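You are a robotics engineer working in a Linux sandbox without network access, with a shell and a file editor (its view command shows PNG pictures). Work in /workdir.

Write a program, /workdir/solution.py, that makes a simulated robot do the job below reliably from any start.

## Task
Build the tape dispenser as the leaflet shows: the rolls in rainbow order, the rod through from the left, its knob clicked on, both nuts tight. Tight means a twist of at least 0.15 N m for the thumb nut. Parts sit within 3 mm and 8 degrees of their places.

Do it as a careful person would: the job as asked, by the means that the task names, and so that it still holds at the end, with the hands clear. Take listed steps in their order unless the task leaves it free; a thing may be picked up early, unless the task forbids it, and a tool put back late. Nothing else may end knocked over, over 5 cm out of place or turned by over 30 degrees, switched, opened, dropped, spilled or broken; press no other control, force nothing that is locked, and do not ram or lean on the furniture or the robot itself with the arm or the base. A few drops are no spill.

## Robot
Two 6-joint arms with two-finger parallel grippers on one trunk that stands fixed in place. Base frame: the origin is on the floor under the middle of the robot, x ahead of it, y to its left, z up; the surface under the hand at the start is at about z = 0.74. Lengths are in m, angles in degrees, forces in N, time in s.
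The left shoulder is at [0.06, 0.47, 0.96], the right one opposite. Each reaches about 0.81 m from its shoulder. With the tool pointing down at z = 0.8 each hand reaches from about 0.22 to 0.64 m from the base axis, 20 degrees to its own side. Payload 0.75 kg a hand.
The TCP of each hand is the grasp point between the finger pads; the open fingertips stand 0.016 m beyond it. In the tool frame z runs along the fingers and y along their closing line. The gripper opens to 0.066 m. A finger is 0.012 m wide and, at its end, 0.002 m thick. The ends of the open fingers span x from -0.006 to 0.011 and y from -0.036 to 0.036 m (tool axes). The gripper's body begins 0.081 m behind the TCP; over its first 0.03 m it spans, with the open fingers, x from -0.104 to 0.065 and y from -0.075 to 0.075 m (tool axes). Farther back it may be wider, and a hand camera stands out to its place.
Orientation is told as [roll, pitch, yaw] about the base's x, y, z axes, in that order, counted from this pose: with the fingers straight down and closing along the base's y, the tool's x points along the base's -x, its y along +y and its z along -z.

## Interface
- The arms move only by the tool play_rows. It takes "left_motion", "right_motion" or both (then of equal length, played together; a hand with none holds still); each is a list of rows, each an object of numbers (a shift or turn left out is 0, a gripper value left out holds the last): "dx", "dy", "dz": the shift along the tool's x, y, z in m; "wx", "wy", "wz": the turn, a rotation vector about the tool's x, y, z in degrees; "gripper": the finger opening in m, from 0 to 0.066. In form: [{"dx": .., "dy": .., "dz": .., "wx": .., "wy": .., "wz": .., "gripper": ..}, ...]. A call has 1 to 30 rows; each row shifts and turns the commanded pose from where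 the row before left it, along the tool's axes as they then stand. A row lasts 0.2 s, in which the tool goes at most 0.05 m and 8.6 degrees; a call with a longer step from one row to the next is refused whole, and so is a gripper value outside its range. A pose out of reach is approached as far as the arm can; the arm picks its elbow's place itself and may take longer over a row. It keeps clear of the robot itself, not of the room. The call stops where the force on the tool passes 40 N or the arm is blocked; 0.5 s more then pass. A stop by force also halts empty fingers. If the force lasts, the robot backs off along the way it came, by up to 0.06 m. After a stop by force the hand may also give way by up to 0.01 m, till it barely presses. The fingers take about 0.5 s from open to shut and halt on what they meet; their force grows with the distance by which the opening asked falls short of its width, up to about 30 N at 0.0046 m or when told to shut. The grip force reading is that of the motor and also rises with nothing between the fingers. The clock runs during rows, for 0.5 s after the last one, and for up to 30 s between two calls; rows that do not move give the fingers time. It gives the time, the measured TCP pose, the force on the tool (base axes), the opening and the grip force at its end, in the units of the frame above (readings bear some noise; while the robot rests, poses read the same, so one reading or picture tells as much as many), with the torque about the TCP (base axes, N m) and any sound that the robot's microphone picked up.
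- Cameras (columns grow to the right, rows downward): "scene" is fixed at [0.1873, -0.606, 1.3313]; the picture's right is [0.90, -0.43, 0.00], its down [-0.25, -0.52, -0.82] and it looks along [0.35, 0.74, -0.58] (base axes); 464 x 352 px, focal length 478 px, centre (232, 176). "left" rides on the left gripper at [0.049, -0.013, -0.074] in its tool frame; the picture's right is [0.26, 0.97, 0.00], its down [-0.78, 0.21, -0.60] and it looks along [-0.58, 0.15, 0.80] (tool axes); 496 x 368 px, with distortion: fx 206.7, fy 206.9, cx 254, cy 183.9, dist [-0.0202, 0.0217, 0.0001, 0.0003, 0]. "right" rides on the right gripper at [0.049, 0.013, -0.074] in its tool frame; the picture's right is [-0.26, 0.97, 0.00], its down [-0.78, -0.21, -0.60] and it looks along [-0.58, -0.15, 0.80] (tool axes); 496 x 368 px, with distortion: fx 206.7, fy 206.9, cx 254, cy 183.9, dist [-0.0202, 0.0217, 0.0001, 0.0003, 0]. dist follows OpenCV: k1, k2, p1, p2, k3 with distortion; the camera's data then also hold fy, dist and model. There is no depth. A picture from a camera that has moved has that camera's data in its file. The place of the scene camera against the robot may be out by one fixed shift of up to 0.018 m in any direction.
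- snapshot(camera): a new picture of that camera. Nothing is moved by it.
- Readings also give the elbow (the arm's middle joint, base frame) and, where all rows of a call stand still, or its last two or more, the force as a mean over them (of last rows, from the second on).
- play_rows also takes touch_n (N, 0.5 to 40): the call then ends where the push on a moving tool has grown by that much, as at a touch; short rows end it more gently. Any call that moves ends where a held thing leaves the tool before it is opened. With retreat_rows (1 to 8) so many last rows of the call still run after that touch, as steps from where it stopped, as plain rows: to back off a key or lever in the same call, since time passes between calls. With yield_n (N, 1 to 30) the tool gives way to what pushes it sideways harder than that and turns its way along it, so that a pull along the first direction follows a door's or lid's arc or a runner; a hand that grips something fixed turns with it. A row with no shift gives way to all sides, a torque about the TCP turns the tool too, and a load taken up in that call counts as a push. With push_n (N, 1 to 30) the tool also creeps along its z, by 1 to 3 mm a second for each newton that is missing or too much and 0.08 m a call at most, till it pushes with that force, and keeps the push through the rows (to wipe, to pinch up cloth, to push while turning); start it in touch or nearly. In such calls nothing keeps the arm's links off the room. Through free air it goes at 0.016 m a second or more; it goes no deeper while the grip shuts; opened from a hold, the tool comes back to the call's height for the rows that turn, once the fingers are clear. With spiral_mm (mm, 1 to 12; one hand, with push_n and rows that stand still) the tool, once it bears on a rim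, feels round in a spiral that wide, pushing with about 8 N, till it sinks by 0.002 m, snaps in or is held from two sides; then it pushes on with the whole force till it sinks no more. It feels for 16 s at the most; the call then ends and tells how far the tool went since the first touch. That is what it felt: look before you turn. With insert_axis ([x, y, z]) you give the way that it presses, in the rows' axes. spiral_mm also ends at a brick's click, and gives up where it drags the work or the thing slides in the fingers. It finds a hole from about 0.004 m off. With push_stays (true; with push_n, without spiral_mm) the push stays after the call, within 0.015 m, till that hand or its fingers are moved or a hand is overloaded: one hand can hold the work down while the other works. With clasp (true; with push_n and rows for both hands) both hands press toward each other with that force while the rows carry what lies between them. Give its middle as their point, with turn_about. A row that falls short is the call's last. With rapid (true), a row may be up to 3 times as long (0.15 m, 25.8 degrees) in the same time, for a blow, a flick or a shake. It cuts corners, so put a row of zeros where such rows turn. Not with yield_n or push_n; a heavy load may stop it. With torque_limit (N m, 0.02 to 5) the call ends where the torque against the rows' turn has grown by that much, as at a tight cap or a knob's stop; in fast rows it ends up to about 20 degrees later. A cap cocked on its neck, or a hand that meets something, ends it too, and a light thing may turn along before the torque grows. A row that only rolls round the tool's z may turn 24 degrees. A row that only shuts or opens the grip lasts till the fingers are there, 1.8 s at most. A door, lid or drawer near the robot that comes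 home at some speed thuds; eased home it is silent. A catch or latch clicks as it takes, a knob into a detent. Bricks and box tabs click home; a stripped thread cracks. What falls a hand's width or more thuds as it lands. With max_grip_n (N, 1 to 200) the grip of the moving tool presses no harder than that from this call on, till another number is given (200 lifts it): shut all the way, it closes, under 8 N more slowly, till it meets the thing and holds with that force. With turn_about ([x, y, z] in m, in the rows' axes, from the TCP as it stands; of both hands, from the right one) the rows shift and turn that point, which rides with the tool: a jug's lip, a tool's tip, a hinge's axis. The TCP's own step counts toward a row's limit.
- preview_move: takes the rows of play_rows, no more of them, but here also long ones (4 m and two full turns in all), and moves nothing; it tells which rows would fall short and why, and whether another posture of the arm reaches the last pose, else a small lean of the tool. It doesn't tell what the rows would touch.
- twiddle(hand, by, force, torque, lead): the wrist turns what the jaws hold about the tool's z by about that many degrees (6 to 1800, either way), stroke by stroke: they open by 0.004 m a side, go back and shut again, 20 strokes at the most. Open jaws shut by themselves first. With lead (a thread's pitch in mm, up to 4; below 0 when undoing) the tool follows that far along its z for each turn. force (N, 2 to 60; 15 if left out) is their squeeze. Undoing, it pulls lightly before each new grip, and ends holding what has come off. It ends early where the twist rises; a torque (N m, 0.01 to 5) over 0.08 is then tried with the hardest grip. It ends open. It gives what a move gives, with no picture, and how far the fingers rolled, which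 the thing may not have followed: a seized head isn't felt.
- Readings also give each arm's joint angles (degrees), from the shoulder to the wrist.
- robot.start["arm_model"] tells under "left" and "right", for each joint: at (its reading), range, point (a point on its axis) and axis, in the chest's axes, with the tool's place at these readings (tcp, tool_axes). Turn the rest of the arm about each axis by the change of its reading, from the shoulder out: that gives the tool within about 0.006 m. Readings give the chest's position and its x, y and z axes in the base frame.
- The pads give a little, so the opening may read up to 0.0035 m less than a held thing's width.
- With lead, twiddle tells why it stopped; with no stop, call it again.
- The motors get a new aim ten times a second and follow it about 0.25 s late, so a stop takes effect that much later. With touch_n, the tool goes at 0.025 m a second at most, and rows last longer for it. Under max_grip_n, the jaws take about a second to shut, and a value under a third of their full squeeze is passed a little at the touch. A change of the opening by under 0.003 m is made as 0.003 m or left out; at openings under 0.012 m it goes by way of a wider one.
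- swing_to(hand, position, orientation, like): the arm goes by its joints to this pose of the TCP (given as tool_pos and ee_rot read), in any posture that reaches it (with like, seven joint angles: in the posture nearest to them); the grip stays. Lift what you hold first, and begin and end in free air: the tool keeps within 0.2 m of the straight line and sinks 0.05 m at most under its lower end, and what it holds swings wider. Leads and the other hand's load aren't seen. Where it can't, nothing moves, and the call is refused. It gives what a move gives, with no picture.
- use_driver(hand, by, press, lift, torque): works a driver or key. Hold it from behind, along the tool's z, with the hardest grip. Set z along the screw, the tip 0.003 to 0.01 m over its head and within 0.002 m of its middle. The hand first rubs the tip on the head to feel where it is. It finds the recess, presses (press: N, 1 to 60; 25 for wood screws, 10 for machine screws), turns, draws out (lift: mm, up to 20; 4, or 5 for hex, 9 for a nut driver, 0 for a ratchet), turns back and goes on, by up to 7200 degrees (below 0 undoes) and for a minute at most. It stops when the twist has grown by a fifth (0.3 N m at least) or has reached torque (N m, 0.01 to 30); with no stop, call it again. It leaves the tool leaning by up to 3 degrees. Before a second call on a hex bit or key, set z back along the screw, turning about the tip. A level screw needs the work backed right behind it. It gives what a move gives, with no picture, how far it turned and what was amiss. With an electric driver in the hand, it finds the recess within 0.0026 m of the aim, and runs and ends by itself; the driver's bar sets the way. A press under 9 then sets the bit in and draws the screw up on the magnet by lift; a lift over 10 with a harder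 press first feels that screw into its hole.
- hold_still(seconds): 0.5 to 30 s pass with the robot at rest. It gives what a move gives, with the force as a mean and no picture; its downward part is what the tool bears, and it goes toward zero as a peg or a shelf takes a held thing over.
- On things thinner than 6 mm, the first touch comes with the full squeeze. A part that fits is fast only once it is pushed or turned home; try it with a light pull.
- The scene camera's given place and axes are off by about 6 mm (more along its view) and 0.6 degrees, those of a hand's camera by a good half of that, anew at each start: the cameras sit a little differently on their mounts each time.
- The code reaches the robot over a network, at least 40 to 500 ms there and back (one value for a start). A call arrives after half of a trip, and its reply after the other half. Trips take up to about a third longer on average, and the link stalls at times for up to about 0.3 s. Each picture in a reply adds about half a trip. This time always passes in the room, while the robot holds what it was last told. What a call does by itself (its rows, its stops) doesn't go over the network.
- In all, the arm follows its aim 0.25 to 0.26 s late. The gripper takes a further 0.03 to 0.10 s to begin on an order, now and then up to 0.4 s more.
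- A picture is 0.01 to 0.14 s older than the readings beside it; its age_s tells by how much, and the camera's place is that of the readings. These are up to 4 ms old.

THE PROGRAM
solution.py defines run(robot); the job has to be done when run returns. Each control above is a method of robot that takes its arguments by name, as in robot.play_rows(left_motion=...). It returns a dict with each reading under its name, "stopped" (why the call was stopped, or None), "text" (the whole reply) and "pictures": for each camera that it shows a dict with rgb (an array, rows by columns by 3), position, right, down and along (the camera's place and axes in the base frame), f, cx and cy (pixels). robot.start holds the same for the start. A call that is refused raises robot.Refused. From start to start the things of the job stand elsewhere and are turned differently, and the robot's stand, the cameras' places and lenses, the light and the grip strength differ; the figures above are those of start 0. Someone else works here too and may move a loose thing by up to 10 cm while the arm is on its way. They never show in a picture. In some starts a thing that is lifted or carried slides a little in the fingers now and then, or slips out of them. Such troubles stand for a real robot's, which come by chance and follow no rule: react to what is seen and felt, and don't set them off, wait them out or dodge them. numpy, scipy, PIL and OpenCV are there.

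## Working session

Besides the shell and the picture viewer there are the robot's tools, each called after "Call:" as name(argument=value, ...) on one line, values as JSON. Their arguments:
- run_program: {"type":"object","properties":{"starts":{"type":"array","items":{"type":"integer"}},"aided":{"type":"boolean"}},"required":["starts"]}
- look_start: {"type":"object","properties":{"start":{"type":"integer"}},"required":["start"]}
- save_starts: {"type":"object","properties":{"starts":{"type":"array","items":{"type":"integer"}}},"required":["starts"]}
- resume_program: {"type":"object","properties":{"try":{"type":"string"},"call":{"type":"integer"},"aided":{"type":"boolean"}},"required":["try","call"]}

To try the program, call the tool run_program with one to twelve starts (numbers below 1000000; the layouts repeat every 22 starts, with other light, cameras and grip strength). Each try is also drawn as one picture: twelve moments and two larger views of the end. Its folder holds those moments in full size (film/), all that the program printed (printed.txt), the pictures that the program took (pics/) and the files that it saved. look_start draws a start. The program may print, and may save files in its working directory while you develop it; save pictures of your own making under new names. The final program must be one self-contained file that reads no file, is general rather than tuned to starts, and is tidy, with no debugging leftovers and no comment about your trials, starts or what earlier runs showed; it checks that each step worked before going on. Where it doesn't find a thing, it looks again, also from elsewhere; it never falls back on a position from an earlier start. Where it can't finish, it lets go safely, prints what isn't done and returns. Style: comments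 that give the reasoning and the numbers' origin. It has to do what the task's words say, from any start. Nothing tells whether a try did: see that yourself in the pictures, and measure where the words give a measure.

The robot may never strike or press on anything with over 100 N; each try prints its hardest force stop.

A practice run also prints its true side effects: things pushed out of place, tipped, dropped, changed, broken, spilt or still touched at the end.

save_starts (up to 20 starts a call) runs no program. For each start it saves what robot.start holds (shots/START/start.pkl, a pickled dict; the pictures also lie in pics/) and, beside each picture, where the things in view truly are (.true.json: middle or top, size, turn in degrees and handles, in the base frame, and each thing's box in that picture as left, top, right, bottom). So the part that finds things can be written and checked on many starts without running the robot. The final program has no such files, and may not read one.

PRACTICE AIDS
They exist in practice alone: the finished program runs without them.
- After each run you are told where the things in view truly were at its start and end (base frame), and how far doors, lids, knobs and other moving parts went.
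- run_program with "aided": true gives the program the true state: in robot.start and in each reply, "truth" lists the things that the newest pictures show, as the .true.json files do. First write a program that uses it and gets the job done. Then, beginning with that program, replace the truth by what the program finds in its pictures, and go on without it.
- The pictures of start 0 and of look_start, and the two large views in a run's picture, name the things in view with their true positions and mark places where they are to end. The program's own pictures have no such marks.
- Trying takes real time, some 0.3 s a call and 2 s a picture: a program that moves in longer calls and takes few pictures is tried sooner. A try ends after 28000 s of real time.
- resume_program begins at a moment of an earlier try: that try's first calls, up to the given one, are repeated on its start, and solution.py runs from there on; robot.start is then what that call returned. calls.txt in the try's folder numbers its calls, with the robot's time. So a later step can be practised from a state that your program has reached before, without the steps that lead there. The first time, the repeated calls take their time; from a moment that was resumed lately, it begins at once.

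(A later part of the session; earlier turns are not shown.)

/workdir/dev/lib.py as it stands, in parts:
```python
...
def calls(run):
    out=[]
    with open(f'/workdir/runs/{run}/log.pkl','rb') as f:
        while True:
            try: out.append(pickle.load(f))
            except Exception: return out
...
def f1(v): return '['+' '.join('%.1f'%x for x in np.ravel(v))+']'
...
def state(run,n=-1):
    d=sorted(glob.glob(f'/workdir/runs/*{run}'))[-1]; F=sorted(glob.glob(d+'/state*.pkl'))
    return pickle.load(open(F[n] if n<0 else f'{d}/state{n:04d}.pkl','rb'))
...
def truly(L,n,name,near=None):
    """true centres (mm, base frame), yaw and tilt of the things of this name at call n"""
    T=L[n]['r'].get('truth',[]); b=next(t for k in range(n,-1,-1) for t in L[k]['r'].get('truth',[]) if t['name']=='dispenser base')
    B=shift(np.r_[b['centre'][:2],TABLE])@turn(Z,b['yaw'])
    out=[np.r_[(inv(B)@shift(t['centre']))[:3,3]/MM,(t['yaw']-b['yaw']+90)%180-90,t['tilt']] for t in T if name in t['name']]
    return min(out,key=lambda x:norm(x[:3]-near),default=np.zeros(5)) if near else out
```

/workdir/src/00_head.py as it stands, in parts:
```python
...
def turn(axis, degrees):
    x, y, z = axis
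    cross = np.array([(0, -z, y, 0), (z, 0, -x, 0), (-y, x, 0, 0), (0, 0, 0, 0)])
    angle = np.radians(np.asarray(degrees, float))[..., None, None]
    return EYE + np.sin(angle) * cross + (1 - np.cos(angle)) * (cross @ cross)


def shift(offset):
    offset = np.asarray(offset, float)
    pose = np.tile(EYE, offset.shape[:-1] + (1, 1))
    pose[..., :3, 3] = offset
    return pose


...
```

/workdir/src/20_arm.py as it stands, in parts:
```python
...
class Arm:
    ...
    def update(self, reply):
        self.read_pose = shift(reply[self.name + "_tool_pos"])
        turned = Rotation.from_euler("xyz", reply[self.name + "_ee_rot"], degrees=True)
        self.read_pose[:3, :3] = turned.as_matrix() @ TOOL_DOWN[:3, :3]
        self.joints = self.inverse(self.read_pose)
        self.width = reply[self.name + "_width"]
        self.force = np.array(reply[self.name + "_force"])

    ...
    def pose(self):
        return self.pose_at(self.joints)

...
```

```bash
cd /workdir && W=200 ./p 19 760 801; grep -h "heard" runs/*/out.txt | sed 's/.*heard/heard/' | cut -c1-60 | sort | uniq -c; cat dev/lib.py; cat dev/rec.py
```

```text
#763 see lr base 0.84/282 d0.1,0.1 | rod 0.69/45 d1.4,0.8 | yellow 0.90/30 d0.7,1.0 | green r 0.88/24 d0.4,0.6
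#763 rests rod [-1.3 0.4 -0.1 -0.0 -0.8 -0.3]
#763 == STATE t=1295 cpu=76 mem=239
#763 fetch knob right 9.8 lean 47 to base [95.0 24.0 33.0]
#767 see r roll ra 1.00/145 d0.3,0.0 | knob 0.85/27 d0.3,0.4
#771 grip knob [0.5 -0.2 -0.6 0.4 -0.2 -0.0] width 21.1 of 22
#776 see lr base 0.81/241 d0.2,0.0 | knob 0.84/37 d0.7,0.7
#778 see l base 0.81/95 d0.2,0.0 | rod 1.00/23 d1.1,0.2
#784 grip rod [1.1 -0.1 1.0 0.3 0.2 -0.2] width 20.7 of 22
#786 see r base 0.79/118 d0.1,0.2 | knob 0.87/23 d0.6,1.1
#788 feed 0 aim [0.0 0.0 0.0] start [-0.2 -0.4 0.2]
#789 gone [-7.7 -1.1 -0.8] [-5.9 -11.6 5.6]
#789 knob in True
#790 squeeze 3 [105.2 0.9 -4.2] [-0.1 1.0 -5.9] [-0.5 -0.3 0.7] [-5.6 -6.4 -5.1] [2.1 -0.0 0.9]
#791 squeeze 6 [101.2 0.6 -3.6] [11.2 -3.0 -3.2] [-2.4 0.3 2.6] [-8.5 -3.7 -3.6] [4.1 1.6 2.1]
 #792 play_rows {'heard': 'snap'}
#792 squeeze 9 [99.8 0.9 -2.4] [19.8 -2.3 1.1] [-3.7 1.4 3.7] [-18.0 -8.0 -3.4] [4.3 2.5 2.5]
#793 squeeze 12 [99.0 2.1 -2.0] [31.1 -4.0 5.0] [-4.5 1.9 4.2] [-22.1 -2.1 3.9] [4.2 3.3 2.6]
#794 squeeze 15 [96.6 0.7 -1.0] [33.2 -3.9 4.6] [-5.7 2.7 5.3] [-25.8 1.1 2.7] [5.4 4.0 2.6]
#795 squeeze 18 [85.0 0.6 2.0] [34.6 -5.4 4.2] [-12.5 1.7 9.8] [-22.0 2.2 -0.7] [10.1 2.9 2.9]
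 #796 play_rows {'stopped': 'stopped in row 4 (right hand): the force on the tool passed its limit at 40 N (the readings are from after 
#796 squeeze 21 [69.1 1.9 5.5] [0.4 0.6 -0.4] [-21.9 2.2 15.7] [2.1 3.5 0.8] [16.5 0.6 3.7]
#801 LOW base 0.43/91 [1.4 0.7 -0.0 0.0 -0.0 -0.8]
#801 LOW rod 0.38/16 [-0.0 0.3 -0.0 -0.0 -0.1 -0.0]
#801 LOW yellow roll 0.44/9 [0.1 -0.5 0.1 -0.0 -0.0 0.2]
#801 LOW green roll 0.00/0 [0.0 0.0 0.0 0.0 0.0 -0.0]
#801 see l base 0.43/91 d1.6,0.8 | base 9.00/0 d7.5,1.0 | rod 0.38/16 d0.3,0.1 | rod 9.00/0 d14.8,2.9 | yellow 0.44/9 d0.5,0.2 | green r 0.00/0 d0.0,0.0
#801 rests rod [-14.7 -0.4 1.5 -12.8 -2.9 -0.6]
Looking again: the knob does not go home
#801 == STATE trouble t=1366 cpu=78 mem=239
      3 heard': 'snap'}
      1 heard': 'thud'}
      1 heard': 'thud, thud'}
"""Loads src/*.py into one namespace for offline work."""
import os
os.environ['OPENBLAS_NUM_THREADS']='1'
import glob,pickle,time,sys
JOB=None
def trace(*a): print(*(['#%d'%JOB.robot.n] if JOB else []),*a)
def trace_picture(rig,p):
    p.i=rig.robot.n; os.makedirs('looks',exist_ok=True); cv2.imwrite(f'looks/{p.i}.png',p.rgb[:,:,::-1])
def trace_move(arm,before,path,commands,pull):
    with open('moves.pkl','ab') as f: pickle.dump((arm.name,before,path,commands,pull,arm.joints),f)
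for _f in sorted(glob.glob('/workdir/src/*.py')): exec(compile(open(_f).read(),_f,'exec'))
np.set_printoptions(suppress=True,linewidth=200,precision=2,floatmode='fixed',sign=' ')
def load(run):
    s=int(run.split('start')[1]); start=pickle.load(open(f'/workdir/shots/{s}/start.pkl','rb'))
    W=World(start); P=[]
    for n,d in start['pictures'].items(): p=W.picture(n,d); p.i=0; P.append(p)
    for i,l in enumerate(pickle.load(open(f'/workdir/runs/{run}/log.pkl','rb'))):
        if l['name']=='snapshot':
            for a in W.arms: a.update(l['last'])
            for n,d in l['r']['pictures'].items(): p=W.picture(n,d); p.i=i+1; P.append(p)
    return W,P
KIND={'dispenser base':'base','plate holder':'plate rack','tape holder':'roll rack','rod rest':'rest','spotted tape roll':'roll','divider':'divider','end plate':'end plate','dispenser rod':'rod','rod knob':'knob','tear bar':'bar','thumb nut':'nut'}
def draw(W,p,things=None,s=3,box=None,robot=False,gam=0.75):
    p.aim(p.jitter); things=W.things if things is None else things
    im=((p.rgb[:,:,::-1]/255)**gam*255).astype('u1')
    x0,y0,x1,y1=box or (0,0,496,368)
    im=cv2.warpAffine(im,np.array([[s,0,-s*x0+(s-1)/2],[0,s,-s*y0+(s-1)/2]],float),(int((x1-x0)*s),int((y1-y0)*s)),flags=cv2.INTER_CUBIC)
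    def pts(P,c,r=1):
        for u in (p.project(P)-(x0,y0))*s+(s-1)/2:
            if abs(u).max()<4000: cv2.circle(im,tuple(np.round(u*16).astype(int)),int(r*16),c,-1,cv2.LINE_AA,4)
    if things:
        for r,P,t in W.visible(p,things): pts(P,(0,0,255),1 if s>1.6 else .5)
    if robot:
        for sh,pose in p.robot_solids():
            for h in sh.hulls: pts(carry(pose,h.points),(0,255,0),1.5)
    cv2.putText(im,str(getattr(p,'i','')),(5,20),0,0.7,(0,255,255),2)
    return im
def around(W,p,c,half,s,things=None,**k):
    p.aim(p.jitter); u=np.round(p.project(np.array(c))).astype(int); return draw(W,p,things,s,(u[0]-half,u[1]-half,u[0]+half,u[1]+half),**k)
def montage(ims,n,f):
    ims=list(ims)
    while len(ims)%n: ims.append(ims[0]*0)
    cv2.imwrite(f,np.vstack([np.hstack(ims[i:i+n]) for i in range(0,len(ims),n)]))
def tw(M): return twist_of(M)/spread(1,1)
def calib(W):
    for a in W.arms: print(a.name,a.offsets,'mount',tw(a.mount@inv(a.read_mount)),'root',tw(shift(-a.shoulder)@a.root@shift(a.shoulder)))
def best_views(W,P,thing,n,local=(0,0,0),key=None):
    """pictures in which a local point of a thing is nearest and not hidden by the fingers"""
    c=carry(thing.pose,np.array([local])*MM)[0]; out=[]
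    for p in P:
        p.aim(p.jitter); u=p.project(c)
        if p.inside(u,15) and not p.cover(p.robot_solids(),4)[int(u[1]),int(u[0])]: out.append((norm(p.pose[:3,3]-c)/p.focal[0],p))
    out.sort(key=lambda x:x[0]); return c,[p for d,p in out[:n]]
def zoomed(W,p,c,half_mm,size=330,**k):
    p.aim(p.jitter); d=(c-p.pose[:3,3])@p.pose[:3,2]; h=half_mm*MM/d*p.focal[0]; u=p.project(np.array(c))
    return cv2.resize(draw(W,p,k.pop('things',None),size/2/h,(u[0]-h,u[1]-h,u[0]+h,u[1]+h),**k),(size,size))
def calls(run):
    out=[]
    with open(f'/workdir/runs/{run}/log.pkl','rb') as f:
        while True:
            try: out.append(pickle.load(f))
            except Exception: return out
def jac(arm,q):
    M=arm.forward(q); D=arm.forward(q+.01*np.eye(6))
    return np.c_[D[:,:3,3]-M[:3,3],Rotation.from_matrix(D[:,:3,:3]@M[:3,:3].T).as_rotvec()].T/(.01*DEG)
def plan_view(W,tag='',s=2,extra=()):
    h=W.clutter.heights; im=cv2.applyColorMap(np.clip(h,0,255).astype('u1'),cv2.COLORMAP_JET); im[h==0]=30
    im=cv2.resize(im[::-1,::-1],None,fx=s,fy=s,interpolation=cv2.INTER_NEAREST)
    col=dict(red=(0,0,255),orange=(0,140,255),yellow=(0,255,255),green=(0,200,0),blue=(255,120,0),violet=(255,0,170))
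    for sh,pose,c in [(t.shape,t.pose,col.get(t.name.split()[0],(220,220,220))) for t in W.things]+list(extra):
        for hull in sh.hulls:
            u=(GRID[-1,-1]-carry(pose,hull.corners)[:,:2])[:,::-1]/CELL*s+s/2
            cv2.polylines(im,[cv2.convexHull((u*16).astype('i4'))],True,c,1,cv2.LINE_AA,4)
    cv2.putText(im,tag,(5,im.shape[0]-8),0,0.5,(255,255,255),1); return im
def trace_try(thing,pose,share,count):
    if os.environ.get('V'): print("   try", thing.name, pose[:3, 3] / MM, "%.2f" % share, count, tw(inv(pose) @ thing.pose))
def f1(v): return '['+' '.join('%.1f'%x for x in np.ravel(v))+']'
SEEN=[]
def trace_track(S,thing,pose,share,count):
    d=tw(inv(pose)@thing.pose)
    SEEN.append('%s %.2f/%d d%.1f,%.1f'%(thing.name[:7],share,count,norm(d[:3]),skew(thing.kind,pose,thing.pose)))
    if share<.6 or share>1 and len(S.pictures)>4: trace('   LOW',thing.name,'%.2f/%d'%(share,count),f1(d))
    if share<.6 and len(S.pictures)<5: dump_look(S.world,S.pictures,[thing],'low')
def light(p):
    import copy
    p=copy.copy(p)
    for k in('features','edge_distance','hidden','glare'): p.__dict__.pop(k,None)
    return p
def dump_look(W,pictures,things,tag='look'):
    os.makedirs('looks',exist_ok=True); P=[light(p) for p in pictures]
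    for p in P: p.rgb=None
    c=W.clutter; W.clutter=None
    pickle.dump((W,P,things),open(f'looks/{tag}{pictures[-1].i:04d}.pkl','wb')); W.clutter=c
def trace_look(job,pictures,things):
    trace('   see',''.join(p.arm.name[0] for p in pictures),' | '.join(SEEN)); SEEN.clear(); dump_look(job.world,pictures,things)
def get_look(run,n):
    d=sorted(glob.glob(f'/workdir/runs/*{run}'))[-1]; W,P,T=pickle.load(open(sorted(glob.glob(f'{d}/looks/*{int(n):04d}.pkl'))[0],'rb'))
    for p in P: p.rgb=cv2.imread(f'{d}/looks/{p.i}.png')[:,:,::-1].copy()
    return W,P,T
def state(run,n=-1):
    d=sorted(glob.glob(f'/workdir/runs/*{run}'))[-1]; F=sorted(glob.glob(d+'/state*.pkl'))
    return pickle.load(open(F[n] if n<0 else f'{d}/state{n:04d}.pkl','rb'))
def why(job,arm,q,width,but=(),rival=None):
    """what limits the room of a hand at these joints"""
    P=job.planner; S=arm.solids(q[None],width); out={}
    for t in job.world.things:
        if t not in but and t.parent not in job.arms: out[t.name]=min(out.get(t.name,99),gaps(S[:2],[(t.shape,t.pose)],.03)[0]/MM,gaps(S[2:],[(t.shape,t.pose)],.03)[0]/MM/2.5)
    out['beam']=min(gaps(S[:2],[(BEAM,EYE)],.03)[0]/MM,gaps(S[2:],[(BEAM,EYE)],.03)[0]/MM/2.5)
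    o=P.other(arm); out['rival']=(gaps(S,rival or o.solids(o.joints,o.width),.06)[0]/MM-15)/3
    for nm,G in(('fingers',S[:2]),('body',S[2:])):
        p=np.hstack([carry(M,h.points) for s,M in G for h in s.hulls])[0]; out['clutter '+nm]=(p[:,2]-job.world.clutter.height(p)).min()/MM
    out['table']=(p[:,2].min()-TABLE)/MM*.4
    return f1(q)+' '+', '.join('%s %.1f'%kv for kv in out.items() if kv[1]<9.9)
Thing.mishaps=0; Arm.in_step=True
def truly(L,n,name,near=None):
    """true centres (mm, base frame), yaw and tilt of the things of this name at call n"""
    T=L[n]['r'].get('truth',[]); b=next(t for k in range(n,-1,-1) for t in L[k]['r'].get('truth',[]) if t['name']=='dispenser base')
    B=shift(np.r_[b['centre'][:2],TABLE])@turn(Z,b['yaw'])
    out=[np.r_[(inv(B)@shift(t['centre']))[:3,3]/MM,(t['yaw']-b['yaw']+90)%180-90,t['tilt']] for t in T if name in t['name']]
    return min(out,key=lambda x:norm(x[:3]-near),default=np.zeros(5)) if near else out
"""Wraps the robot to log every call (dev only)."""
import pickle,time,sys,numpy as np
class Rec:
    def __init__(s,robot):
        s._r=robot; s.start=robot.start; s.Refused=robot.Refused; s.n=0; s.f=open('log.pkl','wb'); s.last=robot.start; s.truth=robot.start.get('truth',[])
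        pickle.dump(dict(name='start',k={},r=robot.start),s.f)
    def __getattr__(s,name):
        def call(**k):
            r=getattr(s._r,name)(**k); s.n+=1
            if 'left_tool_pos' in r: s.last=r
            if 'truth' in r: s.truth=r['truth']
            pickle.dump(dict(name=name,k=k,r={a:b for a,b in r.items() if a!='pictures'}),s.f); s.f.flush()
            extra={a:b for a,b in r.items() if not any(a.endswith(e) for e in ('tool_pos','ee_rot','force','torque','width','angles','elbow','position','axes','text','truth','pictures','time_s','z of','taken')) and b is not None and not a.startswith(('stops so','stopped in'))}
            if extra: print(f'   #{s.n}',name,str(extra)[:120],flush=True)
            return r
        return call
```

```bash
cd /workdir && cat > tmp/a.py <<'E'
import sys; sys.path.insert(0,'/workdir/dev')
from lib import *
L=calls('018_start11')
print(L[745]['r']['text'])
print({k:v for k,v in L[745]['r'].items() if k not in('text','truth')}.keys())
for run,rng in (('018_start11',range(735,750)),('018_start12',range(612,627)),('018_start19',range(784,797))):
    L=calls(run); print(run)
    for n in rng:
        r=L[n]['r']
        if 'truth' not in r: print(n,'-'); continue
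        b=[t for t in r['truth'] if t['name']=='dispenser base']
        print(n,L[n]['name'][:4],r.get('heard'),'rod',[f1(x) for x in truly(L,n,'dispenser rod')],'knob',[f1(x) for x in truly(L,n,'knob')],'ends',[f1(x[:3]) for x in truly(L,n,'end plate')], b and (f1(np.array(b[0]['centre'][:2])/MM),b[0]['yaw']))
E
python tmp/a.py
```

```text
time_s: 1607.8
left_tool_pos: [0.3095, 0.0534, 0.788]
left_ee_rot: [-1.7, -20.5, -87.9]
left_force: [-1.6, 19.4, 2.4]
left_wrist_torque: [0.54, 0.27, -0.07]
left_width: 0.0204
left_grip_force: 32.7
left_joint angles: [53.9, 32.4, 0.0, 101.0, 24.1, 32.6, -53.2]
left_elbow: [0.1841, 0.2989, 1.1811]
right_tool_pos: [0.3123, -0.1493, 0.7861]
right_ee_rot: [0.8, -16.0, 93.1]
right_force: [-7.8, -22.3, 1.0]
right_wrist_torque: [-0.14, 0.18, -0.14]
right_width: 0.021
right_grip_force: 33.2
right_joint angles: [45.9, 24.4, 0.0, 115.7, 23.7, 31.6, -66.8]
right_elbow: [0.1839, -0.3421, 1.208]
left joints allow a turn about the tool's z of: [120.0, -230.0]
right joints allow a turn about the tool's z of: [240.0, -110.0]
chest position: [-0.0001, -0.0, 0.9599]
chest axes: [[1.0, 0.0, 0.0], [0.0, 1.0, 0.0], [0.0, 0.0, 1.0]]
heard: snap
dict_keys(['stopped', 'time_s', 'left_tool_pos', 'left_ee_rot', 'left_force', 'left_wrist_torque', 'left_width', 'left_grip_force', 'left_joint angles', 'left_elbow', 'right_tool_pos', 'right_ee_rot', 'right_force', 'right_wrist_torque', 'right_width', 'right_grip_force', 'right_joint angles', 'right_elbow', "left joints allow a turn about the tool's z of", "right joints allow a turn about the tool's z of", 'chest position', 'chest axes', 'heard'])
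018_start11
735 play None rod ['[-3.6 24.1 32.0 -88.0 90.0]'] knob [] ends ['[-80.6 23.4 36.0]', '[80.4 24.6 36.0]'] ('[284.0 -45.0]', -89.0)
736 play None rod ['[-4.6 24.1 32.0 -88.0 90.0]'] knob [] ends ['[-80.6 23.4 36.0]', '[80.4 24.6 36.0]'] ('[284.0 -45.0]', -89.0)
737 snap None rod ['[-4.6 24.1 32.0 -88.0 90.0]'] knob [] ends ['[-80.6 23.4 36.0]', '[80.4 24.6 36.0]'] ('[284.0 -45.0]', -89.0)
738 play None rod ['[-4.6 24.1 32.0 -88.0 90.0]'] knob [] ends ['[-80.6 23.4 36.0]', '[80.4 24.6 36.0]'] ('[284.0 -45.0]', -89.0)
739 play None rod ['[-4.6 24.1 32.0 -88.0 90.0]'] knob [] ends ['[-80.6 23.4 36.0]', '[80.4 24.6 36.0]'] ('[284.0 -45.0]', -89.0)
740 play None rod ['[-4.6 24.1 32.0 -88.0 90.0]'] knob [] ends ['[-80.6 23.4 36.0]', '[80.4 24.6 36.0]'] ('[284.0 -45.0]', -89.0)
741 play None rod ['[-4.6 24.1 32.0 -88.0 90.0]'] knob [] ends ['[-80.6 23.4 36.0]', '[80.4 24.6 36.0]'] ('[284.0 -45.0]', -89.0)
742 play None rod ['[-4.6 23.1 32.0 -89.0 90.0]'] knob [] ends ['[-80.6 23.4 36.0]', '[80.4 24.6 36.0]'] ('[284.0 -45.0]', -89.0)
743 play None rod ['[-2.6 23.0 32.0 89.0 90.0]'] knob [] ends ['[-77.6 23.4 37.0]', '[81.4 23.6 36.0]'] ('[284.0 -45.0]', -89.0)
744 play None rod ['[-2.6 24.0 34.0 87.0 91.0]'] knob [] ends ['[-78.6 24.4 37.0]', '[80.4 23.6 36.0]'] ('[284.0 -47.0]', -89.0)
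745 play snap rod ['[-2.0 26.0 35.0 88.0 91.0]'] knob [] ends ['[-77.0 25.0 39.0]', '[81.0 26.0 37.0]'] ('[284.0 -47.0]', -90.0)
746 play None rod ['[-2.0 25.0 35.0 86.0 91.0]'] knob [] ends ['[-77.0 24.0 40.0]', '[81.0 26.0 37.0]'] ('[285.0 -49.0]', -90.0)
747 play None rod ['[-2.6 25.0 36.0 84.0 91.0]'] knob [] ends ['[-77.6 25.4 40.0]', '[78.5 25.6 38.0]'] ('[284.0 -52.0]', -89.0)
748 play None rod ['[-1.0 25.0 37.0 82.0 91.0]'] knob [] ends ['[-75.0 24.0 42.0]', '[77.0 26.0 38.0]'] ('[284.0 -50.0]', -90.0)
749 play None rod ['[-1.0 25.0 37.0 82.0 91.0]'] knob [] ends ['[-75.0 24.0 42.0]', '[77.0 26.0 38.0]'] ('[284.0 -50.0]', -90.0)
018_start12
612 play None rod ['[-6.8 23.8 32.0 -89.0 90.0]'] knob [] ends ['[-80.8 22.2 36.0]', '[81.2 24.8 36.0]'] ('[292.0 -84.0]', -92.0)
613 play None rod ['[-6.8 23.8 32.0 -89.0 90.0]'] knob [] ends ['[-80.8 22.2 36.0]', '[81.2 24.8 36.0]'] ('[292.0 -84.0]', -92.0)
614 snap None rod ['[-6.8 23.8 32.0 -89.0 90.0]'] knob [] ends ['[-80.8 22.2 36.0]', '[81.2 24.8 36.0]'] ('[292.0 -84.0]', -92.0)
615 play None rod ['[-6.8 23.8 32.0 -89.0 90.0]'] knob [] ends ['[-80.8 22.2 36.0]', '[81.2 24.8 36.0]'] ('[292.0 -84.0]', -92.0)
616 play None rod ['[-6.8 23.8 32.0 -89.0 90.0]'] knob [] ends ['[-80.8 22.2 36.0]', '[81.2 24.8 36.0]'] ('[292.0 -84.0]', -92.0)
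617 play None rod ['[-6.8 23.8 32.0 -89.0 90.0]'] knob [] ends ['[-80.8 22.2 36.0]', '[81.2 24.8 36.0]'] ('[292.0 -84.0]', -92.0)
618 play None rod ['[-6.8 23.8 32.0 -89.0 90.0]'] knob [] ends ['[-80.8 22.2 36.0]', '[81.2 24.8 36.0]'] ('[292.0 -84.0]', -92.0)
619 play None rod ['[-6.8 23.8 32.0 -89.0 90.0]'] knob [] ends ['[-80.8 22.2 36.0]', '[81.2 24.8 36.0]'] ('[292.0 -84.0]', -92.0)
620 play None rod ['[-2.8 22.9 33.0 -88.0 90.0]'] knob [] ends ['[-78.8 21.3 37.0]', '[81.2 24.8 37.0]'] ('[292.0 -84.0]', -92.0)
621 play None rod ['[-3.8 23.9 36.0 -87.0 90.0]'] knob [] ends ['[-78.8 22.3 39.0]', '[81.2 24.8 39.0]'] ('[292.0 -87.0]', -92.0)
622 play snap rod ['[-2.9 25.9 37.0 -90.0 90.0]'] knob [] ends ['[-77.9 24.3 40.0]', '[82.1 26.9 40.0]'] ('[292.0 -87.0]', -92.0)
623 play None rod ['[-1.9 26.9 37.0 88.0 90.0]'] knob [] ends ['[-76.9 25.3 41.0]', '[82.1 27.9 40.0]'] ('[292.0 -87.0]', -92.0)
624 play None rod ['[-1.9 26.9 38.0 88.0 90.0]'] knob [] ends ['[-75.9 25.4 42.0]', '[83.1 27.9 40.0]'] ('[293.0 -89.0]', -92.0)
625 play None rod ['[-0.9 27.0 38.0 84.0 91.0]'] knob [] ends ['[-74.9 25.4 43.0]', '[79.0 28.8 40.0]'] ('[292.0 -92.0]', -92.0)
626 play None rod ['[-0.9 27.0 38.0 84.0 91.0]'] knob [] ends ['[-75.0 26.4 43.0]', '[78.0 28.7 40.0]'] ('[292.0 -93.0]', -92.0)
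018_start19
784 play None rod ['[-7.3 24.7 32.0 -90.0 90.0]'] knob [] ends ['[-80.4 24.8 36.0]', '[80.8 25.3 36.0]'] ('[269.0 130.0]', -93.0)
785 play None rod ['[-7.3 24.7 32.0 -90.0 90.0]'] knob [] ends ['[-80.4 24.8 36.0]', '[80.8 25.3 36.0]'] ('[269.0 130.0]', -93.0)
786 snap None rod ['[-7.3 24.7 32.0 -90.0 90.0]'] knob [] ends ['[-80.4 24.8 36.0]', '[80.8 25.3 36.0]'] ('[269.0 130.0]', -93.0)
787 play None rod ['[-6.3 24.7 32.0 -90.0 90.0]'] knob [] ends ['[-80.4 24.8 36.0]', '[80.8 25.3 36.0]'] ('[269.0 130.0]', -93.0)
788 play None rod ['[-6.3 24.7 32.0 -90.0 90.0]'] knob [] ends ['[-79.4 24.9 36.0]', '[80.8 25.3 36.0]'] ('[269.0 130.0]', -93.0)
789 play None rod ['[-6.3 24.7 32.0 -90.0 90.0]'] knob [] ends ['[-79.4 24.9 36.0]', '[80.8 25.3 36.0]'] ('[269.0 130.0]', -93.0)
790 play None rod ['[-4.3 23.8 33.0 89.0 90.0]'] knob [] ends ['[-80.4 24.8 36.0]', '[80.8 24.3 36.0]'] ('[269.0 130.0]', -93.0)
791 play None rod ['[-3.3 23.9 34.0 89.0 90.0]'] knob [] ends ['[-78.4 24.9 37.0]', '[79.9 23.2 37.0]'] ('[270.0 129.0]', -93.0)
792 play snap rod ['[-3.3 24.9 35.0 89.0 90.0]'] knob [] ends ['[-78.5 26.9 39.0]', '[79.8 24.2 38.0]'] ('[270.0 129.0]', -93.0)
793 play None rod ['[-3.4 25.9 35.0 -90.0 90.0]'] knob [] ends ['[-78.5 26.9 39.0]', '[79.8 24.2 39.0]'] ('[270.0 129.0]', -93.0)
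794 play None rod ['[-3.4 26.9 36.0 -90.0 89.0]'] knob [] ends ['[-79.6 27.9 39.0]', '[79.8 25.2 40.0]'] ('[270.0 129.0]', -93.0)
795 play None rod ['[-7.4 25.7 38.0 -87.0 88.0]'] knob [] ends ['[-78.5 26.9 39.0]', '[75.8 24.0 44.0]'] ('[270.0 129.0]', -93.0)
796 play None rod ['[-18.8 25.7 40.0 -80.0 85.0]'] knob [] ends ['[-78.0 25.6 39.0]', '[61.3 26.3 50.0]'] ('[269.0 123.0]', -94.0)
```

```bash
cd /workdir && for s in 7 13; do echo "== $s"; grep -v ' stock ' runs/018_start$s/out.txt | sed 's/  */ /g' | grep -n -B7 -A8 "left the tool" | cut -c1-170 | head -50; done
```

```text
== 7
173-#448 see lr base 0.82/369 d0.3,0.0 | divider 0.83/65 d0.7,0.4 | yellow 0.94/35 d0.7,0.3 | green r 0.89/37 d0.2,0.6
174-#448 rests divider [0.3 0.5 0.4 -0.2 0.2 0.2]
175-#448 == STATE t=973 cpu=60 mem=254
176-#448 fetch divider left 3.3 lean 10 to base [-26.0 24.0 33.0]
177-#451 see l plate r 0.96/154 d0.7,0.2 | divider 0.79/24 d0.2,1.4 | divider 9.00/0 d2.0,18.5
178-#453 see l plate r 0.97/184 d0.1,0.0 | divider 0.92/24 d0.2,1.0
179-#460 grip divider [0.7 0.4 -1.4 0.3 0.4 -0.1] width 2.9 of 4
180: #464 play_rows {'stopped': 'stopped in row 6 (left hand): the held thing left the tool; the commanded pose is now the measured one'}
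181-Looking again: the divider has left the fingers
182-#464 == STATE trouble t=1017 cpu=61 mem=254
183-#513 LOW divider 9.00/0 [5.6 -0.5 0.0 0.2 -5.9 0.6]
184-#513 LOW divider 9.00/0 [0.7 -0.4 0.2 -0.9 5.4 -0.3]
185-#513 == STATE survey t=1118 cpu=82 mem=278
186-#513 fetch divider left 6.4 lean 45 to base [0.0 24.0 33.0]
187-#515 see l base 0.85/59 d1.3,0.0 | divider 0.95/40 d2.2,2.3
188-#520 grip divider [-0.1 -0.7 0.6 0.0 -0.8 -0.2] width 49.1 of 50
== 13
85-#243 plate [0.7 0.2 5.9 -0.4 -0.3 0.3]
86-#248 see lr base 0.85/318 d0.2,0.0 | divider 0.97/62 d0.5,0.2 | red rol 0.88/34 d0.3,1.3 | orange 0.97/60 d0.2,0.4
87-#248 rests divider [0.0 -0.4 0.2 0.2 0.2 0.1]
88-#248 == STATE t=505 cpu=35 mem=232
89-#248 fetch divider left 0.3 lean 0 to base [52.0 24.0 33.0]
90-#250 see l plate r 0.83/128 d0.2,0.2 | divider 1.00/24 d0.1,0.5
91-#256 grip divider [0.2 0.0 -0.7 0.3 -0.3 0.0] width 3.0 of 4
92: #259 play_rows {'stopped': 'stopped in row 5 (left hand): the held thing left the tool; the commanded pose is now the measured one'}
93-Looking again: the divider has left the fingers
94-#259 == STATE trouble t=527 cpu=36 mem=232
95-#305 == STATE survey t=614 cpu=54 mem=268
96-#305 fetch divider left 0.4 lean 0 to base [26.0 24.0 33.0]
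97-#307 see l plate r 0.84/134 d0.1,0.2 | divider 1.00/22 d0.2,1.1
98-#310 grip divider [-0.2 -0.2 -0.7 0.1 -0.1 -0.1] width 3.0 of 4
99-#315 see lr base 0.88/432 d0.1,0.0 | divider 1.00/82 d1.1,0.5
100-#319 see lr base 0.90/357 d0.1,0.0 | divider 0.92/65 d0.4,0.4
```

```bash
cd /workdir && cat > tmp/a.py <<'E'
import re,glob
for d in sorted(glob.glob('/workdir/runs/018_start*')):
    cur=None; out=[]
    for l in open(d+'/out.txt'):
        l=re.sub(' +',' ',l.strip())
        if ' fetch ' in l:
            cur=dict(h=l.split(' to ')[0],w='',feeds=0,rest=''); out.append(cur)
        elif cur:
            if ' grip ' in l and not cur['w']: cur['w']=l.split('width')[1]
            if ' feed ' in l: cur['feeds']+=1
            if ' rests ' in l: cur['rest']=l.split('[')[1]
            if 'Looking again' in l: cur['rest']+=' !'+l[14:50]
    print(d[-12:])
    for c in out:
        if 'roll' in c['h']: print('  ',c['h'].replace('fetch ',''),c['w'],'feeds',c['feeds'],c['rest'])
E
python tmp/a.py
```

```text
s/018_start0
   #70 orange roll left 0.0 lean 0  14.2 of 15 feeds 6  ! the orange roll is not seen where i
   #160 orange roll left 6.4 lean 44  41.3 of 42 feeds 1  ! the orange roll is not seen where i
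   #225 orange roll left 8.9 lean 54  40.9 of 42 feeds 1 -0.2 -0.2 0.2 -0.0 -0.0 -0.2]
   #242 green roll left 0.1 lean 0  14.2 of 15 feeds 1 -0.1 -0.2 -0.3 -0.0 -0.3 -0.4]
   #261 violet roll left 0.1 lean 10  14.5 of 15 feeds 1 -0.5 -0.1 -0.0 -0.0 -0.2 -0.4]
   #283 red roll left 0.6 lean 10  40.6 of 42 feeds 1 14.7 0.4 -1.1 -2.1 -11.7 -1.4]
   #308 red roll left 1.0 lean 12  40.6 of 42 feeds 0  ! the red roll does not go home
/018_start11
   #59 yellow roll right 0.5 lean 20  14.2 of 15 feeds 1 -0.6 -0.3 0.7 -0.0 -0.5 -0.2]
   #84 green roll left 1.6 lean 22  40.8 of 42 feeds 1 -0.7 0.1 0.2 -0.0 -0.3 0.0]
   #108 blue roll right 1.4 lean 30  14.2 of 15 feeds 1 0.1 0.2 0.6 0.0 -0.8 -0.5]
   #134 orange roll left 5.4 lean 44  0.0 of 42 feeds 0  ! the jaws did not close on the orang
   #192 red roll right 2.1 lean 40  14.0 of 15 feeds 1 0.4 0.0 0.3 -0.0 0.5 -0.6]
   #219 violet roll left 3.8 lean 22  feeds 0  ! the right hand finds no clear way
   #266 violet roll left 3.6 lean 22  40.4 of 42 feeds 1 -0.4 0.2 -0.2 -0.0 -0.1 0.0]
   #291 orange roll left 7.4 lean 34  41.2 of 42 feeds 12 -5.6 0.8 0.0 -16.9 -29.0 -2.2]
   #367 orange roll left 1.0 lean 9  40.8 of 42 feeds 1 -0.7 -0.1 0.0 0.0 0.6 -0.1]
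/018_start12
   #57 green roll left 1.1 lean 20  41.5 of 42 feeds 1 0.2 -0.4 -0.1 0.0 0.2 0.5]
   #79 violet roll left 1.9 lean 35  41.5 of 42 feeds 7 0.8 -0.1 0.3 0.0 -0.0 0.8]
   #130 orange roll left 6.7 lean 34  41.5 of 42 feeds 1 0.9 -0.5 0.5 0.0 0.0 0.1]
   #151 red roll left 1.0 lean 23  40.6 of 42 feeds 5 -0.6 -0.4 0.2 0.0 0.4 1.6]
   #190 blue roll left 3.0 lean 22  40.6 of 42 feeds 1 0.4 0.0 0.1 0.0 -0.2 0.8]
   #214 yellow roll left 4.2 lean 36  40.6 of 42 feeds 1 0.5 -0.2 -0.1 -0.0 -0.0 -0.4]
/018_start13
   #58 orange roll left 4.1 lean 46  40.3 of 42 feeds 1 0.2 -0.1 -0.5 -0.0 0.3 0.1]
   #82 violet roll left 0.1 lean 1  14.1 of 15 feeds 1 -0.8 0.1 -0.2 0.0 0.8 -0.0]
   #106 red roll left 0.5 lean 10  40.7 of 42 feeds 1 -0.8 -0.0 0.9 1.5 0.1 -1.1]
   #132 blue roll left 0.6 lean 10  40.3 of 42 feeds 1 -0.8 -0.5 0.6 -0.0 0.2 0.0]
   #158 green roll left 4.6 lean 43  40.7 of 42 feeds 5 0.8 0.3 -0.5 -0.0 0.8 0.1]
   #199 yellow roll left 1.0 lean 20  41.4 of 42 feeds 1 -0.8 -0.1 0.3 -0.0 -0.7 -0.1]
/018_start19
   #73 orange roll left 0.1 lean 0  14.0 of 15 feeds 13 -0.3 0.1 -0.4 -0.0 0.2 0.2]
   #216 green roll left 0.1 lean 10  14.4 of 15 feeds 1 -0.2 0.2 0.6 0.0 -0.3 0.3]
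   #243 violet roll left 0.2 lean 10  14.4 of 15 feeds 1 -0.1 0.1 0.3 0.0 -0.4 0.2]
   #272 red roll left 1.0 lean 21  41.3 of 42 feeds 1 -7.4 -0.3 6.3 -24.8 -26.6 -8.2]
   #292 red roll left 0.6 lean 9  41.3 of 42 feeds 1 -0.6 0.1 0.1 -0.0 -0.9 0.1]
   #312 blue roll left 1.1 lean 22  40.6 of 42 feeds 1 0.3 -0.1 1.2 -0.0 -0.8 0.7]
   #341 yellow roll left 1.7 lean 23  41.0 of 42 feeds 1 0.5 -0.4 0.1 0.0 -0.1 0.1]
s/018_start2
   #73 green roll left 0.2 lean 20  14.1 of 15 feeds 1 -0.7 -0.0 -0.2 0.0 0.5 -0.4]
   #95 violet roll left 0.3 lean 20  14.1 of 15 feeds 2 -0.4 -0.4 0.1 -0.0 -0.2 -0.2]
   #119 orange roll left 0.4 lean 22  14.1 of 15 feeds 1 -0.7 -0.0 0.2 -0.0 0.1 -0.4]
   #147 red roll left 1.3 lean 23  40.3 of 42 feeds 1 -0.7 -0.4 -0.3 -0.0 1.4 0.3]
   #170 blue roll left 1.9 lean 22  40.7 of 42 feeds 2 5.0 -0.8 2.3 -7.5 19.0 1.9]
   #199 blue roll left 0.6 lean 20  40.7 of 42 feeds 1 -0.5 0.1 0.7 0.0 0.4 0.1]
   #225 yellow roll left 4.1 lean 36  41.4 of 42 feeds 2 4.9 -0.1 3.9 15.8 26.9 -4.6]
   #253 yellow roll left 0.6 lean 27  41.4 of 42 feeds 2 3.2 -0.4 4.1 27.5 25.6 -10.5]
   #282 yellow roll left 0.6 lean 27  40.3 of 42 feeds 1 -0.8 -0.3 0.5 -0.0 0.5 -0.1]
   #420 green roll left 9.4 lean 4  41.1 of 42 feeds 1 -0.2 0.2 0.2 0.0 -0.6 0.4]
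s/018_start7
   #63 orange roll left 8.5 lean 35  40.9 of 42 feeds 2 -0.4 -0.1 0.4 -0.0 0.1 1.0]
   #93 orange roll left 0.4 lean 0  14.3 of 15 feeds 1 -0.5 0.0 -0.1 0.0 -0.0 -0.5]
   #115 violet roll left 2.2 lean 35  41.4 of 42 feeds 2 0.6 0.3 0.6 -0.0 1.0 0.3]
   #144 red roll left 0.7 lean 21  41.6 of 42 feeds 1 0.2 -0.1 -0.2 -0.0 -0.0 0.9]
   #164 blue roll left 1.7 lean 21  41.4 of 42 feeds 1 -0.7 -0.3 0.6 0.0 -0.3 1.1]
   #191 green roll left 8.9 lean 44  41.2 of 42 feeds 3 -0.7 0.2 -0.2 0.0 -0.9 -0.0]
   #226 green roll left 1.0 lean 19  41.2 of 42 feeds 1 -0.4 -0.4 0.1 0.0 -0.5 0.5]
   #247 yellow roll left 1.1 lean 23  40.1 of 42 feeds 1 0.2 -0.3 0.1 0.0 -0.3 0.7]
   #331 blue roll right 13.0 lean 6  40.1 of 42 feeds 1 -0.4 -0.3 0.7 0.0 -0.3 -0.3]
s/018_start9
   #57 green roll left 0.4 lean 0  14.3 of 15 feeds 1 1.1 -0.1 -0.5 0.0 -0.2 -0.5]
   #83 orange roll left 3.3 lean 35  41.2 of 42 feeds 5 0.8 -0.1 -0.0 0.0 -0.6 0.1]
   #180 violet roll left 0.9 lean 10  14.3 of 15 feeds 1 0.4 -0.1 0.2 0.0 -0.5 -0.1]
   #203 red roll left 0.9 lean 10  14.3 of 15 feeds 1 0.0 0.3 0.3 0.0 -0.3 0.1]
   #224 blue roll left 2.4 lean 21  41.4 of 42 feeds 1 -0.3 -0.1 0.4 -0.0 -1.1 -0.1]
   #247 yellow roll left 1.7 lean 22  40.7 of 42 feeds 1 0.1 -0.3 -0.2 -0.0 -0.6 -0.5]
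   #609 red roll right 1006.5 lean 28  feeds 0  ! no hand can bring the red roll to i
```

```bash
cd /workdir && cat > tmp/a.py <<'E'
import sys; sys.path.insert(0,'/workdir/dev')
from lib import *
def show(run,a,b,name,near,arm='left'):
    L=calls(run); print(run); J=state(run); A=J.arms[arm=='right']
    for n in range(a,b):
        r=L[n]['r']
        if 'left_tool_pos' not in r: continue
        A.update(r)
        b_=next(t for k in range(n,-1,-1) for t in L[k]['r'].get('truth',[]) if t['name']=='dispenser base')
        B=shift(np.r_[b_['centre'][:2],TABLE])@turn(Z,b_['yaw']); M=inv(B)@A.pose@TIPS
        print(n,L[n]['name'][:4],f1(truly(L,n,name,near)),'tips',f1(M[:3,3]/MM),'z',M[:3,2],'y',M[:3,1],'w %.1f'%(A.width/MM),f1(A.force))
show('018_start0',298,309,'roll',(-65,24,31))
show('018_start19',283,293,'roll',(-65,24,31))
show('018_start2',188,200,'roll',(39,24,31))
show('018_start2',243,254,'roll',(-13,24,31))
E
python tmp/a.py
```

```text
018_start0
299 play [-62.5 26.8 39.0 1.0 14.0] tips [-61.5 30.6 38.8] z [ 0.01 -0.04 -1.00] y [-0.01  1.00 -0.04] w 40.3 [-2.2 4.5 -0.1]
300 play [-62.4 25.8 39.0 1.0 14.0] tips [-60.9 29.9 39.3] z [ 0.01 -0.04 -1.00] y [-0.01  1.00 -0.04] w 40.3 [0.3 -1.5 -0.5]
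301 play [-62.4 25.8 39.0 1.0 14.0] tips [-61.3 29.8 39.2] z [ 0.01 -0.04 -1.00] y [-0.01  1.00 -0.04] w 40.3 [-4.8 3.3 2.0]
302 play [-62.4 25.8 39.0 1.0 14.0] tips [-61.3 29.8 39.2] z [ 0.01 -0.04 -1.00] y [-0.01  1.00 -0.04] w 40.3 [-2.4 3.0 1.3]
303 play [-63.5 27.7 36.0 1.0 18.0] tips [-62.4 31.4 33.3] z [ 0.01 -0.04 -1.00] y [-0.02  1.00 -0.04] w 40.3 [-1.7 2.3 14.2]
304 play [-86.5 25.5 23.0 10.0 90.0] tips [-62.2 31.4 33.1] z [ 0.01 -0.04 -1.00] y [-0.02  1.00 -0.04] w 45.9 [2.0 -2.8 0.2]
305 play [-86.5 25.5 23.0 10.0 90.0] tips [-62.1 31.5 76.4] z [ 0.01 -0.04 -1.00] y [-0.02  1.00 -0.04] w 45.9 [-0.6 1.2 -9.7]
306 play [-86.5 25.5 23.0 10.0 90.0] tips [-61.7 31.9 77.3] z [ 0.01 -0.04 -1.00] y [-0.01  1.00 -0.04] w 66.0 [1.8 -1.9 -7.7]
018_start19
283 play [-39.3 24.0 31.0 0.0 55.0] tips [-69.7 20.1 76.7] z [-0.35 -0.01 -0.94] y [-0.00  1.00 -0.00] w 41.3 [1.6 -1.2 5.0]
285 play [-39.3 24.0 31.0 0.0 55.0] tips [-67.0 21.2 77.9] z [-0.31 -0.02 -0.95] y [-0.00  1.00 -0.02] w 41.3 [8.3 -11.8 -5.5]
286 play [-64.3 23.7 37.0 0.0 5.0] tips [-67.4 21.3 37.9] z [-0.32  0.00 -0.95] y [-0.00  1.00  0.00] w 41.3 [1.8 -1.6 5.3]
288 play [-68.4 25.5 34.0 1.0 21.0] tips [-70.7 22.3 31.7] z [-0.33  0.01 -0.95] y [-0.01  1.00  0.01] w 40.6 [4.3 -2.8 9.8]
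289 play [-72.3 23.2 33.0 -1.0 29.0] tips [-70.7 22.4 31.7] z [-0.33  0.01 -0.95] y [-0.01  1.00  0.01] w 46.0 [0.9 1.0 0.5]
290 play [-72.3 23.2 33.0 -1.0 29.0] tips [-70.9 21.3 75.4] z [-0.33  0.00 -0.94] y [-0.01  1.00  0.00] w 46.0 [-1.9 2.0 -9.6]
291 play [-72.3 23.2 33.0 -1.0 29.0] tips [-70.4 21.5 76.4] z [-0.33  0.01 -0.95] y [-0.01  1.00  0.01] w 65.9 [1.4 -0.6 -8.1]
018_start2
188 play [40.0 24.0 35.0 1.0 19.0] tips [37.0 21.7 30.4] z [ 0.33 -0.05 -0.94] y [-0.04  1.00 -0.06] w 40.3 [0.7 0.7 10.8]
189 play [40.4 23.3 41.0 0.0 19.0] tips [36.8 20.3 35.6] z [ 0.32 -0.06 -0.95] y [-0.02  1.00 -0.07] w 40.0 [-4.5 3.0 3.8]
190 play [40.4 23.3 40.0 0.0 19.0] tips [36.4 20.4 35.4] z [ 0.32 -0.06 -0.95] y [-0.02  1.00 -0.07] w 40.0 [-2.5 5.7 1.7]
191 play [40.4 23.3 40.0 0.0 19.0] tips [36.7 20.5 35.5] z [ 0.32 -0.06 -0.95] y [-0.02  1.00 -0.07] w 40.0 [-3.6 5.2 2.5]
192 play [40.4 23.3 40.0 0.0 19.0] tips [36.9 20.5 35.5] z [ 0.32 -0.06 -0.95] y [-0.02  1.00 -0.07] w 40.0 [-2.6 4.4 3.0]
193 play [40.4 23.3 40.0 0.0 19.0] tips [36.9 20.6 35.5] z [ 0.32 -0.06 -0.95] y [-0.02  1.00 -0.07] w 40.0 [-0.2 -1.3 2.9]
194 play [41.4 23.3 35.0 0.0 21.0] tips [37.9 20.6 29.5] z [ 0.33 -0.06 -0.94] y [-0.02  1.00 -0.07] w 40.3 [0.7 -0.4 8.7]
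195 play [44.4 23.2 33.0 -1.0 26.0] tips [36.4 20.3 25.4] z [ 0.32 -0.06 -0.95] y [-0.02  1.00 -0.07] w 46.2 [0.1 0.3 5.5]
196 play [44.4 23.2 33.0 -1.0 26.0] tips [36.7 21.6 79.5] z [ 0.31 -0.06 -0.95] y [-0.02  1.00 -0.07] w 46.2 [0.9 0.4 -10.3]
197 play [44.4 23.2 33.0 -1.0 26.0] tips [37.8 21.5 80.5] z [ 0.32 -0.06 -0.95] y [-0.02  1.00 -0.07] w 66.0 [-1.7 1.1 -8.5]
018_start2
243 play [-14.6 23.3 38.0 0.0 7.0] tips [-15.9 20.0 37.3] z [-0.57 -0.15 -0.81] y [ 0.00  0.98 -0.18] w 41.4 [2.9 -3.8 5.1]
245 play [-11.6 22.2 35.0 -1.0 12.0] tips [-12.8 19.4 33.4] z [-0.57 -0.14 -0.81] y [ 0.00  0.98 -0.17] w 41.4 [-9.2 12.7 11.3]
246 play [-13.6 23.2 39.0 -1.0 13.0] tips [-14.5 20.8 37.4] z [-0.58 -0.14 -0.80] y [ 0.00  0.99 -0.17] w 41.4 [-9.6 14.2 5.3]
247 play [-14.6 22.3 41.0 -1.0 14.0] tips [-16.1 20.0 39.2] z [-0.59 -0.15 -0.80] y [-0.00  0.98 -0.18] w 41.4 [-4.1 5.6 1.4]
248 play [-14.6 23.3 42.0 -2.0 14.0] tips [-15.2 20.4 39.8] z [-0.58 -0.15 -0.80] y [ 0.00  0.98 -0.18] w 41.4 [-8.4 11.7 3.9]
249 play [-11.6 23.2 35.0 -2.0 18.0] tips [-12.4 20.5 32.7] z [-0.59 -0.15 -0.80] y [ 0.00  0.98 -0.18] w 41.4 [-9.4 12.4 10.6]
250 play [-7.6 24.1 33.0 -2.0 28.0] tips [-11.2 21.6 29.0] z [-0.58 -0.14 -0.80] y [ 0.01  0.98 -0.18] w 47.3 [0.8 0.4 4.5]
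251 play [-7.6 24.1 33.0 -2.0 28.0] tips [-13.0 20.4 75.1] z [-0.59 -0.15 -0.80] y [-0.00  0.98 -0.18] w 47.3 [-0.6 0.4 -8.3]
252 play [-7.6 24.1 33.0 -2.0 28.0] tips [-12.6 20.9 76.6] z [-0.59 -0.15 -0.80] y [ 0.00  0.98 -0.18] w 66.0 [-2.2 2.8 -8.3]
```

```bash
cd /workdir && ./p 19 272 292; ./p 0 283 308; ./p 2 170 199; cat v
```

```text
#272 see lr base 0.88/519 d0.1,0.0 | violet 0.93/86 d0.4,0.4
#272 rests violet roll [-0.1 0.1 0.3 0.0 -0.4 0.2]
#272 == STATE t=504 cpu=42 mem=239
#272 fetch red roll left 1.0 lean 21 to base [-65.0 24.0 31.0]
#274 see l roll ra 0.98/127 d0.6,0.0 | red rol 0.96/25 d0.2,0.4
#278 grip red roll [0.0 -0.7 -0.4 0.5 0.0 0.0] width 41.3 of 42
#284 see l base 0.94/196 d0.4,0.0 | red rol 0.90/20 d1.0,1.8
#287 see l base 0.95/172 d0.2,0.0 | red rol 0.77/30 d0.5,0.8
#287 feed 0 aim [0.0 0.0 0.0] start [0.3 -0.7 -1.8]
#288 gone [-3.2 0.5 -8.0] [4.3 -2.8 9.8]
#292 see l base 0.85/255 d0.4,0.0 | red rol 0.60/25 d0.5,0.7 | red rol 9.00/0 d9.8,27.6 | orange 0.96/52 d0.4,0.3
#292 rests red roll [-7.4 -0.3 6.3 -24.8 -26.6 -8.2]
#292 == STATE t=554 cpu=44 mem=239
#292 fetch red roll left 0.6 lean 9 to base [-65.0 24.0 31.0]
#283 see lr base 0.94/437 d0.1,0.1 | violet 0.91/85 d0.5,0.5
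#283 rests violet roll [-0.5 -0.1 -0.0 -0.0 -0.2 -0.4]
#283 == STATE t=656 cpu=73 mem=273
#283 fetch red roll left 0.6 lean 10 to base [-65.0 24.0 31.0]
#285 see l roll ra 0.98/84 d0.7,0.0 | red rol 0.90/58 d0.5,1.0
#289 grip red roll [-0.4 0.3 0.1 -0.3 -0.3 0.1] width 40.6 of 42
#294 see lr base 0.88/344 d0.2,0.0 | red rol 0.72/112 d1.3,0.3 | red rol 9.00/0 d1.7,1.1
#298 see lr base 0.92/335 d0.1,0.0 | red rol 0.70/96 d0.5,0.2
#302 feed 0 aim [0.0 0.0 0.0] start [0.6 1.3 -0.5]
#303 gone [-0.4 3.0 -6.4] [-1.7 2.3 14.2]
#308 LOW red roll 0.47/88 [-0.3 0.8 -0.0 -0.0 0.4 0.4]
#308 see lr base 0.88/377 d0.2,0.1 | red rol 0.47/88 d0.9,0.5 | red rol 9.00/0 d14.8,11.8 | orange 0.97/73 d0.6,0.5
#308 rests red roll [14.7 0.4 -1.1 -2.1 -11.7 -1.4]
#308 == STATE t=698 cpu=75 mem=273
#308 fetch red roll left 1.0 lean 12 to base [-65.0 24.0 31.0]
#170 see lr base 0.90/464 d0.1,0.0 | red rol 0.92/77 d0.8,1.4 | orange 0.89/85 d0.7,0.6
#170 rests red roll [-0.7 -0.4 -0.3 -0.0 1.4 0.3]
#170 == STATE t=360 cpu=32 mem=230
#170 fetch blue roll left 1.9 lean 22 to base [39.0 24.0 31.0]
#174 see l roll ra 0.96/47 d1.5,0.3 | blue ro 0.88/59 d0.6,0.6
#177 grip blue roll [0.8 0.7 0.4 -0.0 0.3 -0.1] width 40.7 of 42
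#183 LOW blue roll 0.52/118 [0.3 0.3 0.2 -0.1 -1.3 -0.1]
#183 see lr base 0.92/379 d0.2,0.0 | blue ro 0.52/118 d0.5,1.3 | blue ro 9.00/0 d4.9,1.8
#187 see lr base 0.94/286 d0.1,0.1 | blue ro 0.88/95 d0.1,0.3
#187 feed 0 aim [0.0 0.0 0.0] start [0.3 -0.4 1.3]
#188 gone [2.0 0.4 -5.5] [0.7 0.7 10.8]
#193 feed 1 aim [0.0 -0.0 0.0] start [-0.7 -0.1 -0.4]
#194 gone [0.4 -0.1 -6.3] [0.7 -0.4 8.7]
#199 LOW blue roll 0.51/99 [-0.5 0.1 0.5 0.0 -1.3 0.3]
#199 see lr base 0.91/339 d1.7,0.2 | blue ro 0.51/99 d0.7,1.4 | blue ro 9.00/0 d5.5,19.1 | green r 0.94/109 d0.5,0.2 | violet 0.92/91 d0.3,1.3
#199 rests blue roll [5.0 -0.8 2.3 -7.5 19.0 1.9]
#199 == STATE t=425 cpu=34 mem=230
#199 fetch blue roll left 0.6 lean 20 to base [39.0 24.0 31.0]
#!/usr/bin/env python3
# v run half_mm n... : overlays of looks -> tmp/a.png
import sys; sys.path.insert(0,'/workdir/dev')
from lib import *
ims=[]; run=sys.argv[1]; h=float(sys.argv[2])
for n in sys.argv[3:]:
    if ':' in n: run,n=n.split(':')
    W,P,T=get_look('start'+run if '_' not in run else run,n)
    for p in P: ims.append(zoomed(W,p,T[-1].pose_in(p)[:3,3],h,380,things=T) if h else draw(W,p,T,1.25))
montage(ims,min(len(ims),4 if h else 3),'/workdir/tmp/a.png')
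```

```bash
cd /workdir && ./v 0 45 294 298 2:183 187 19:284 287
```

```text
(no output)
```

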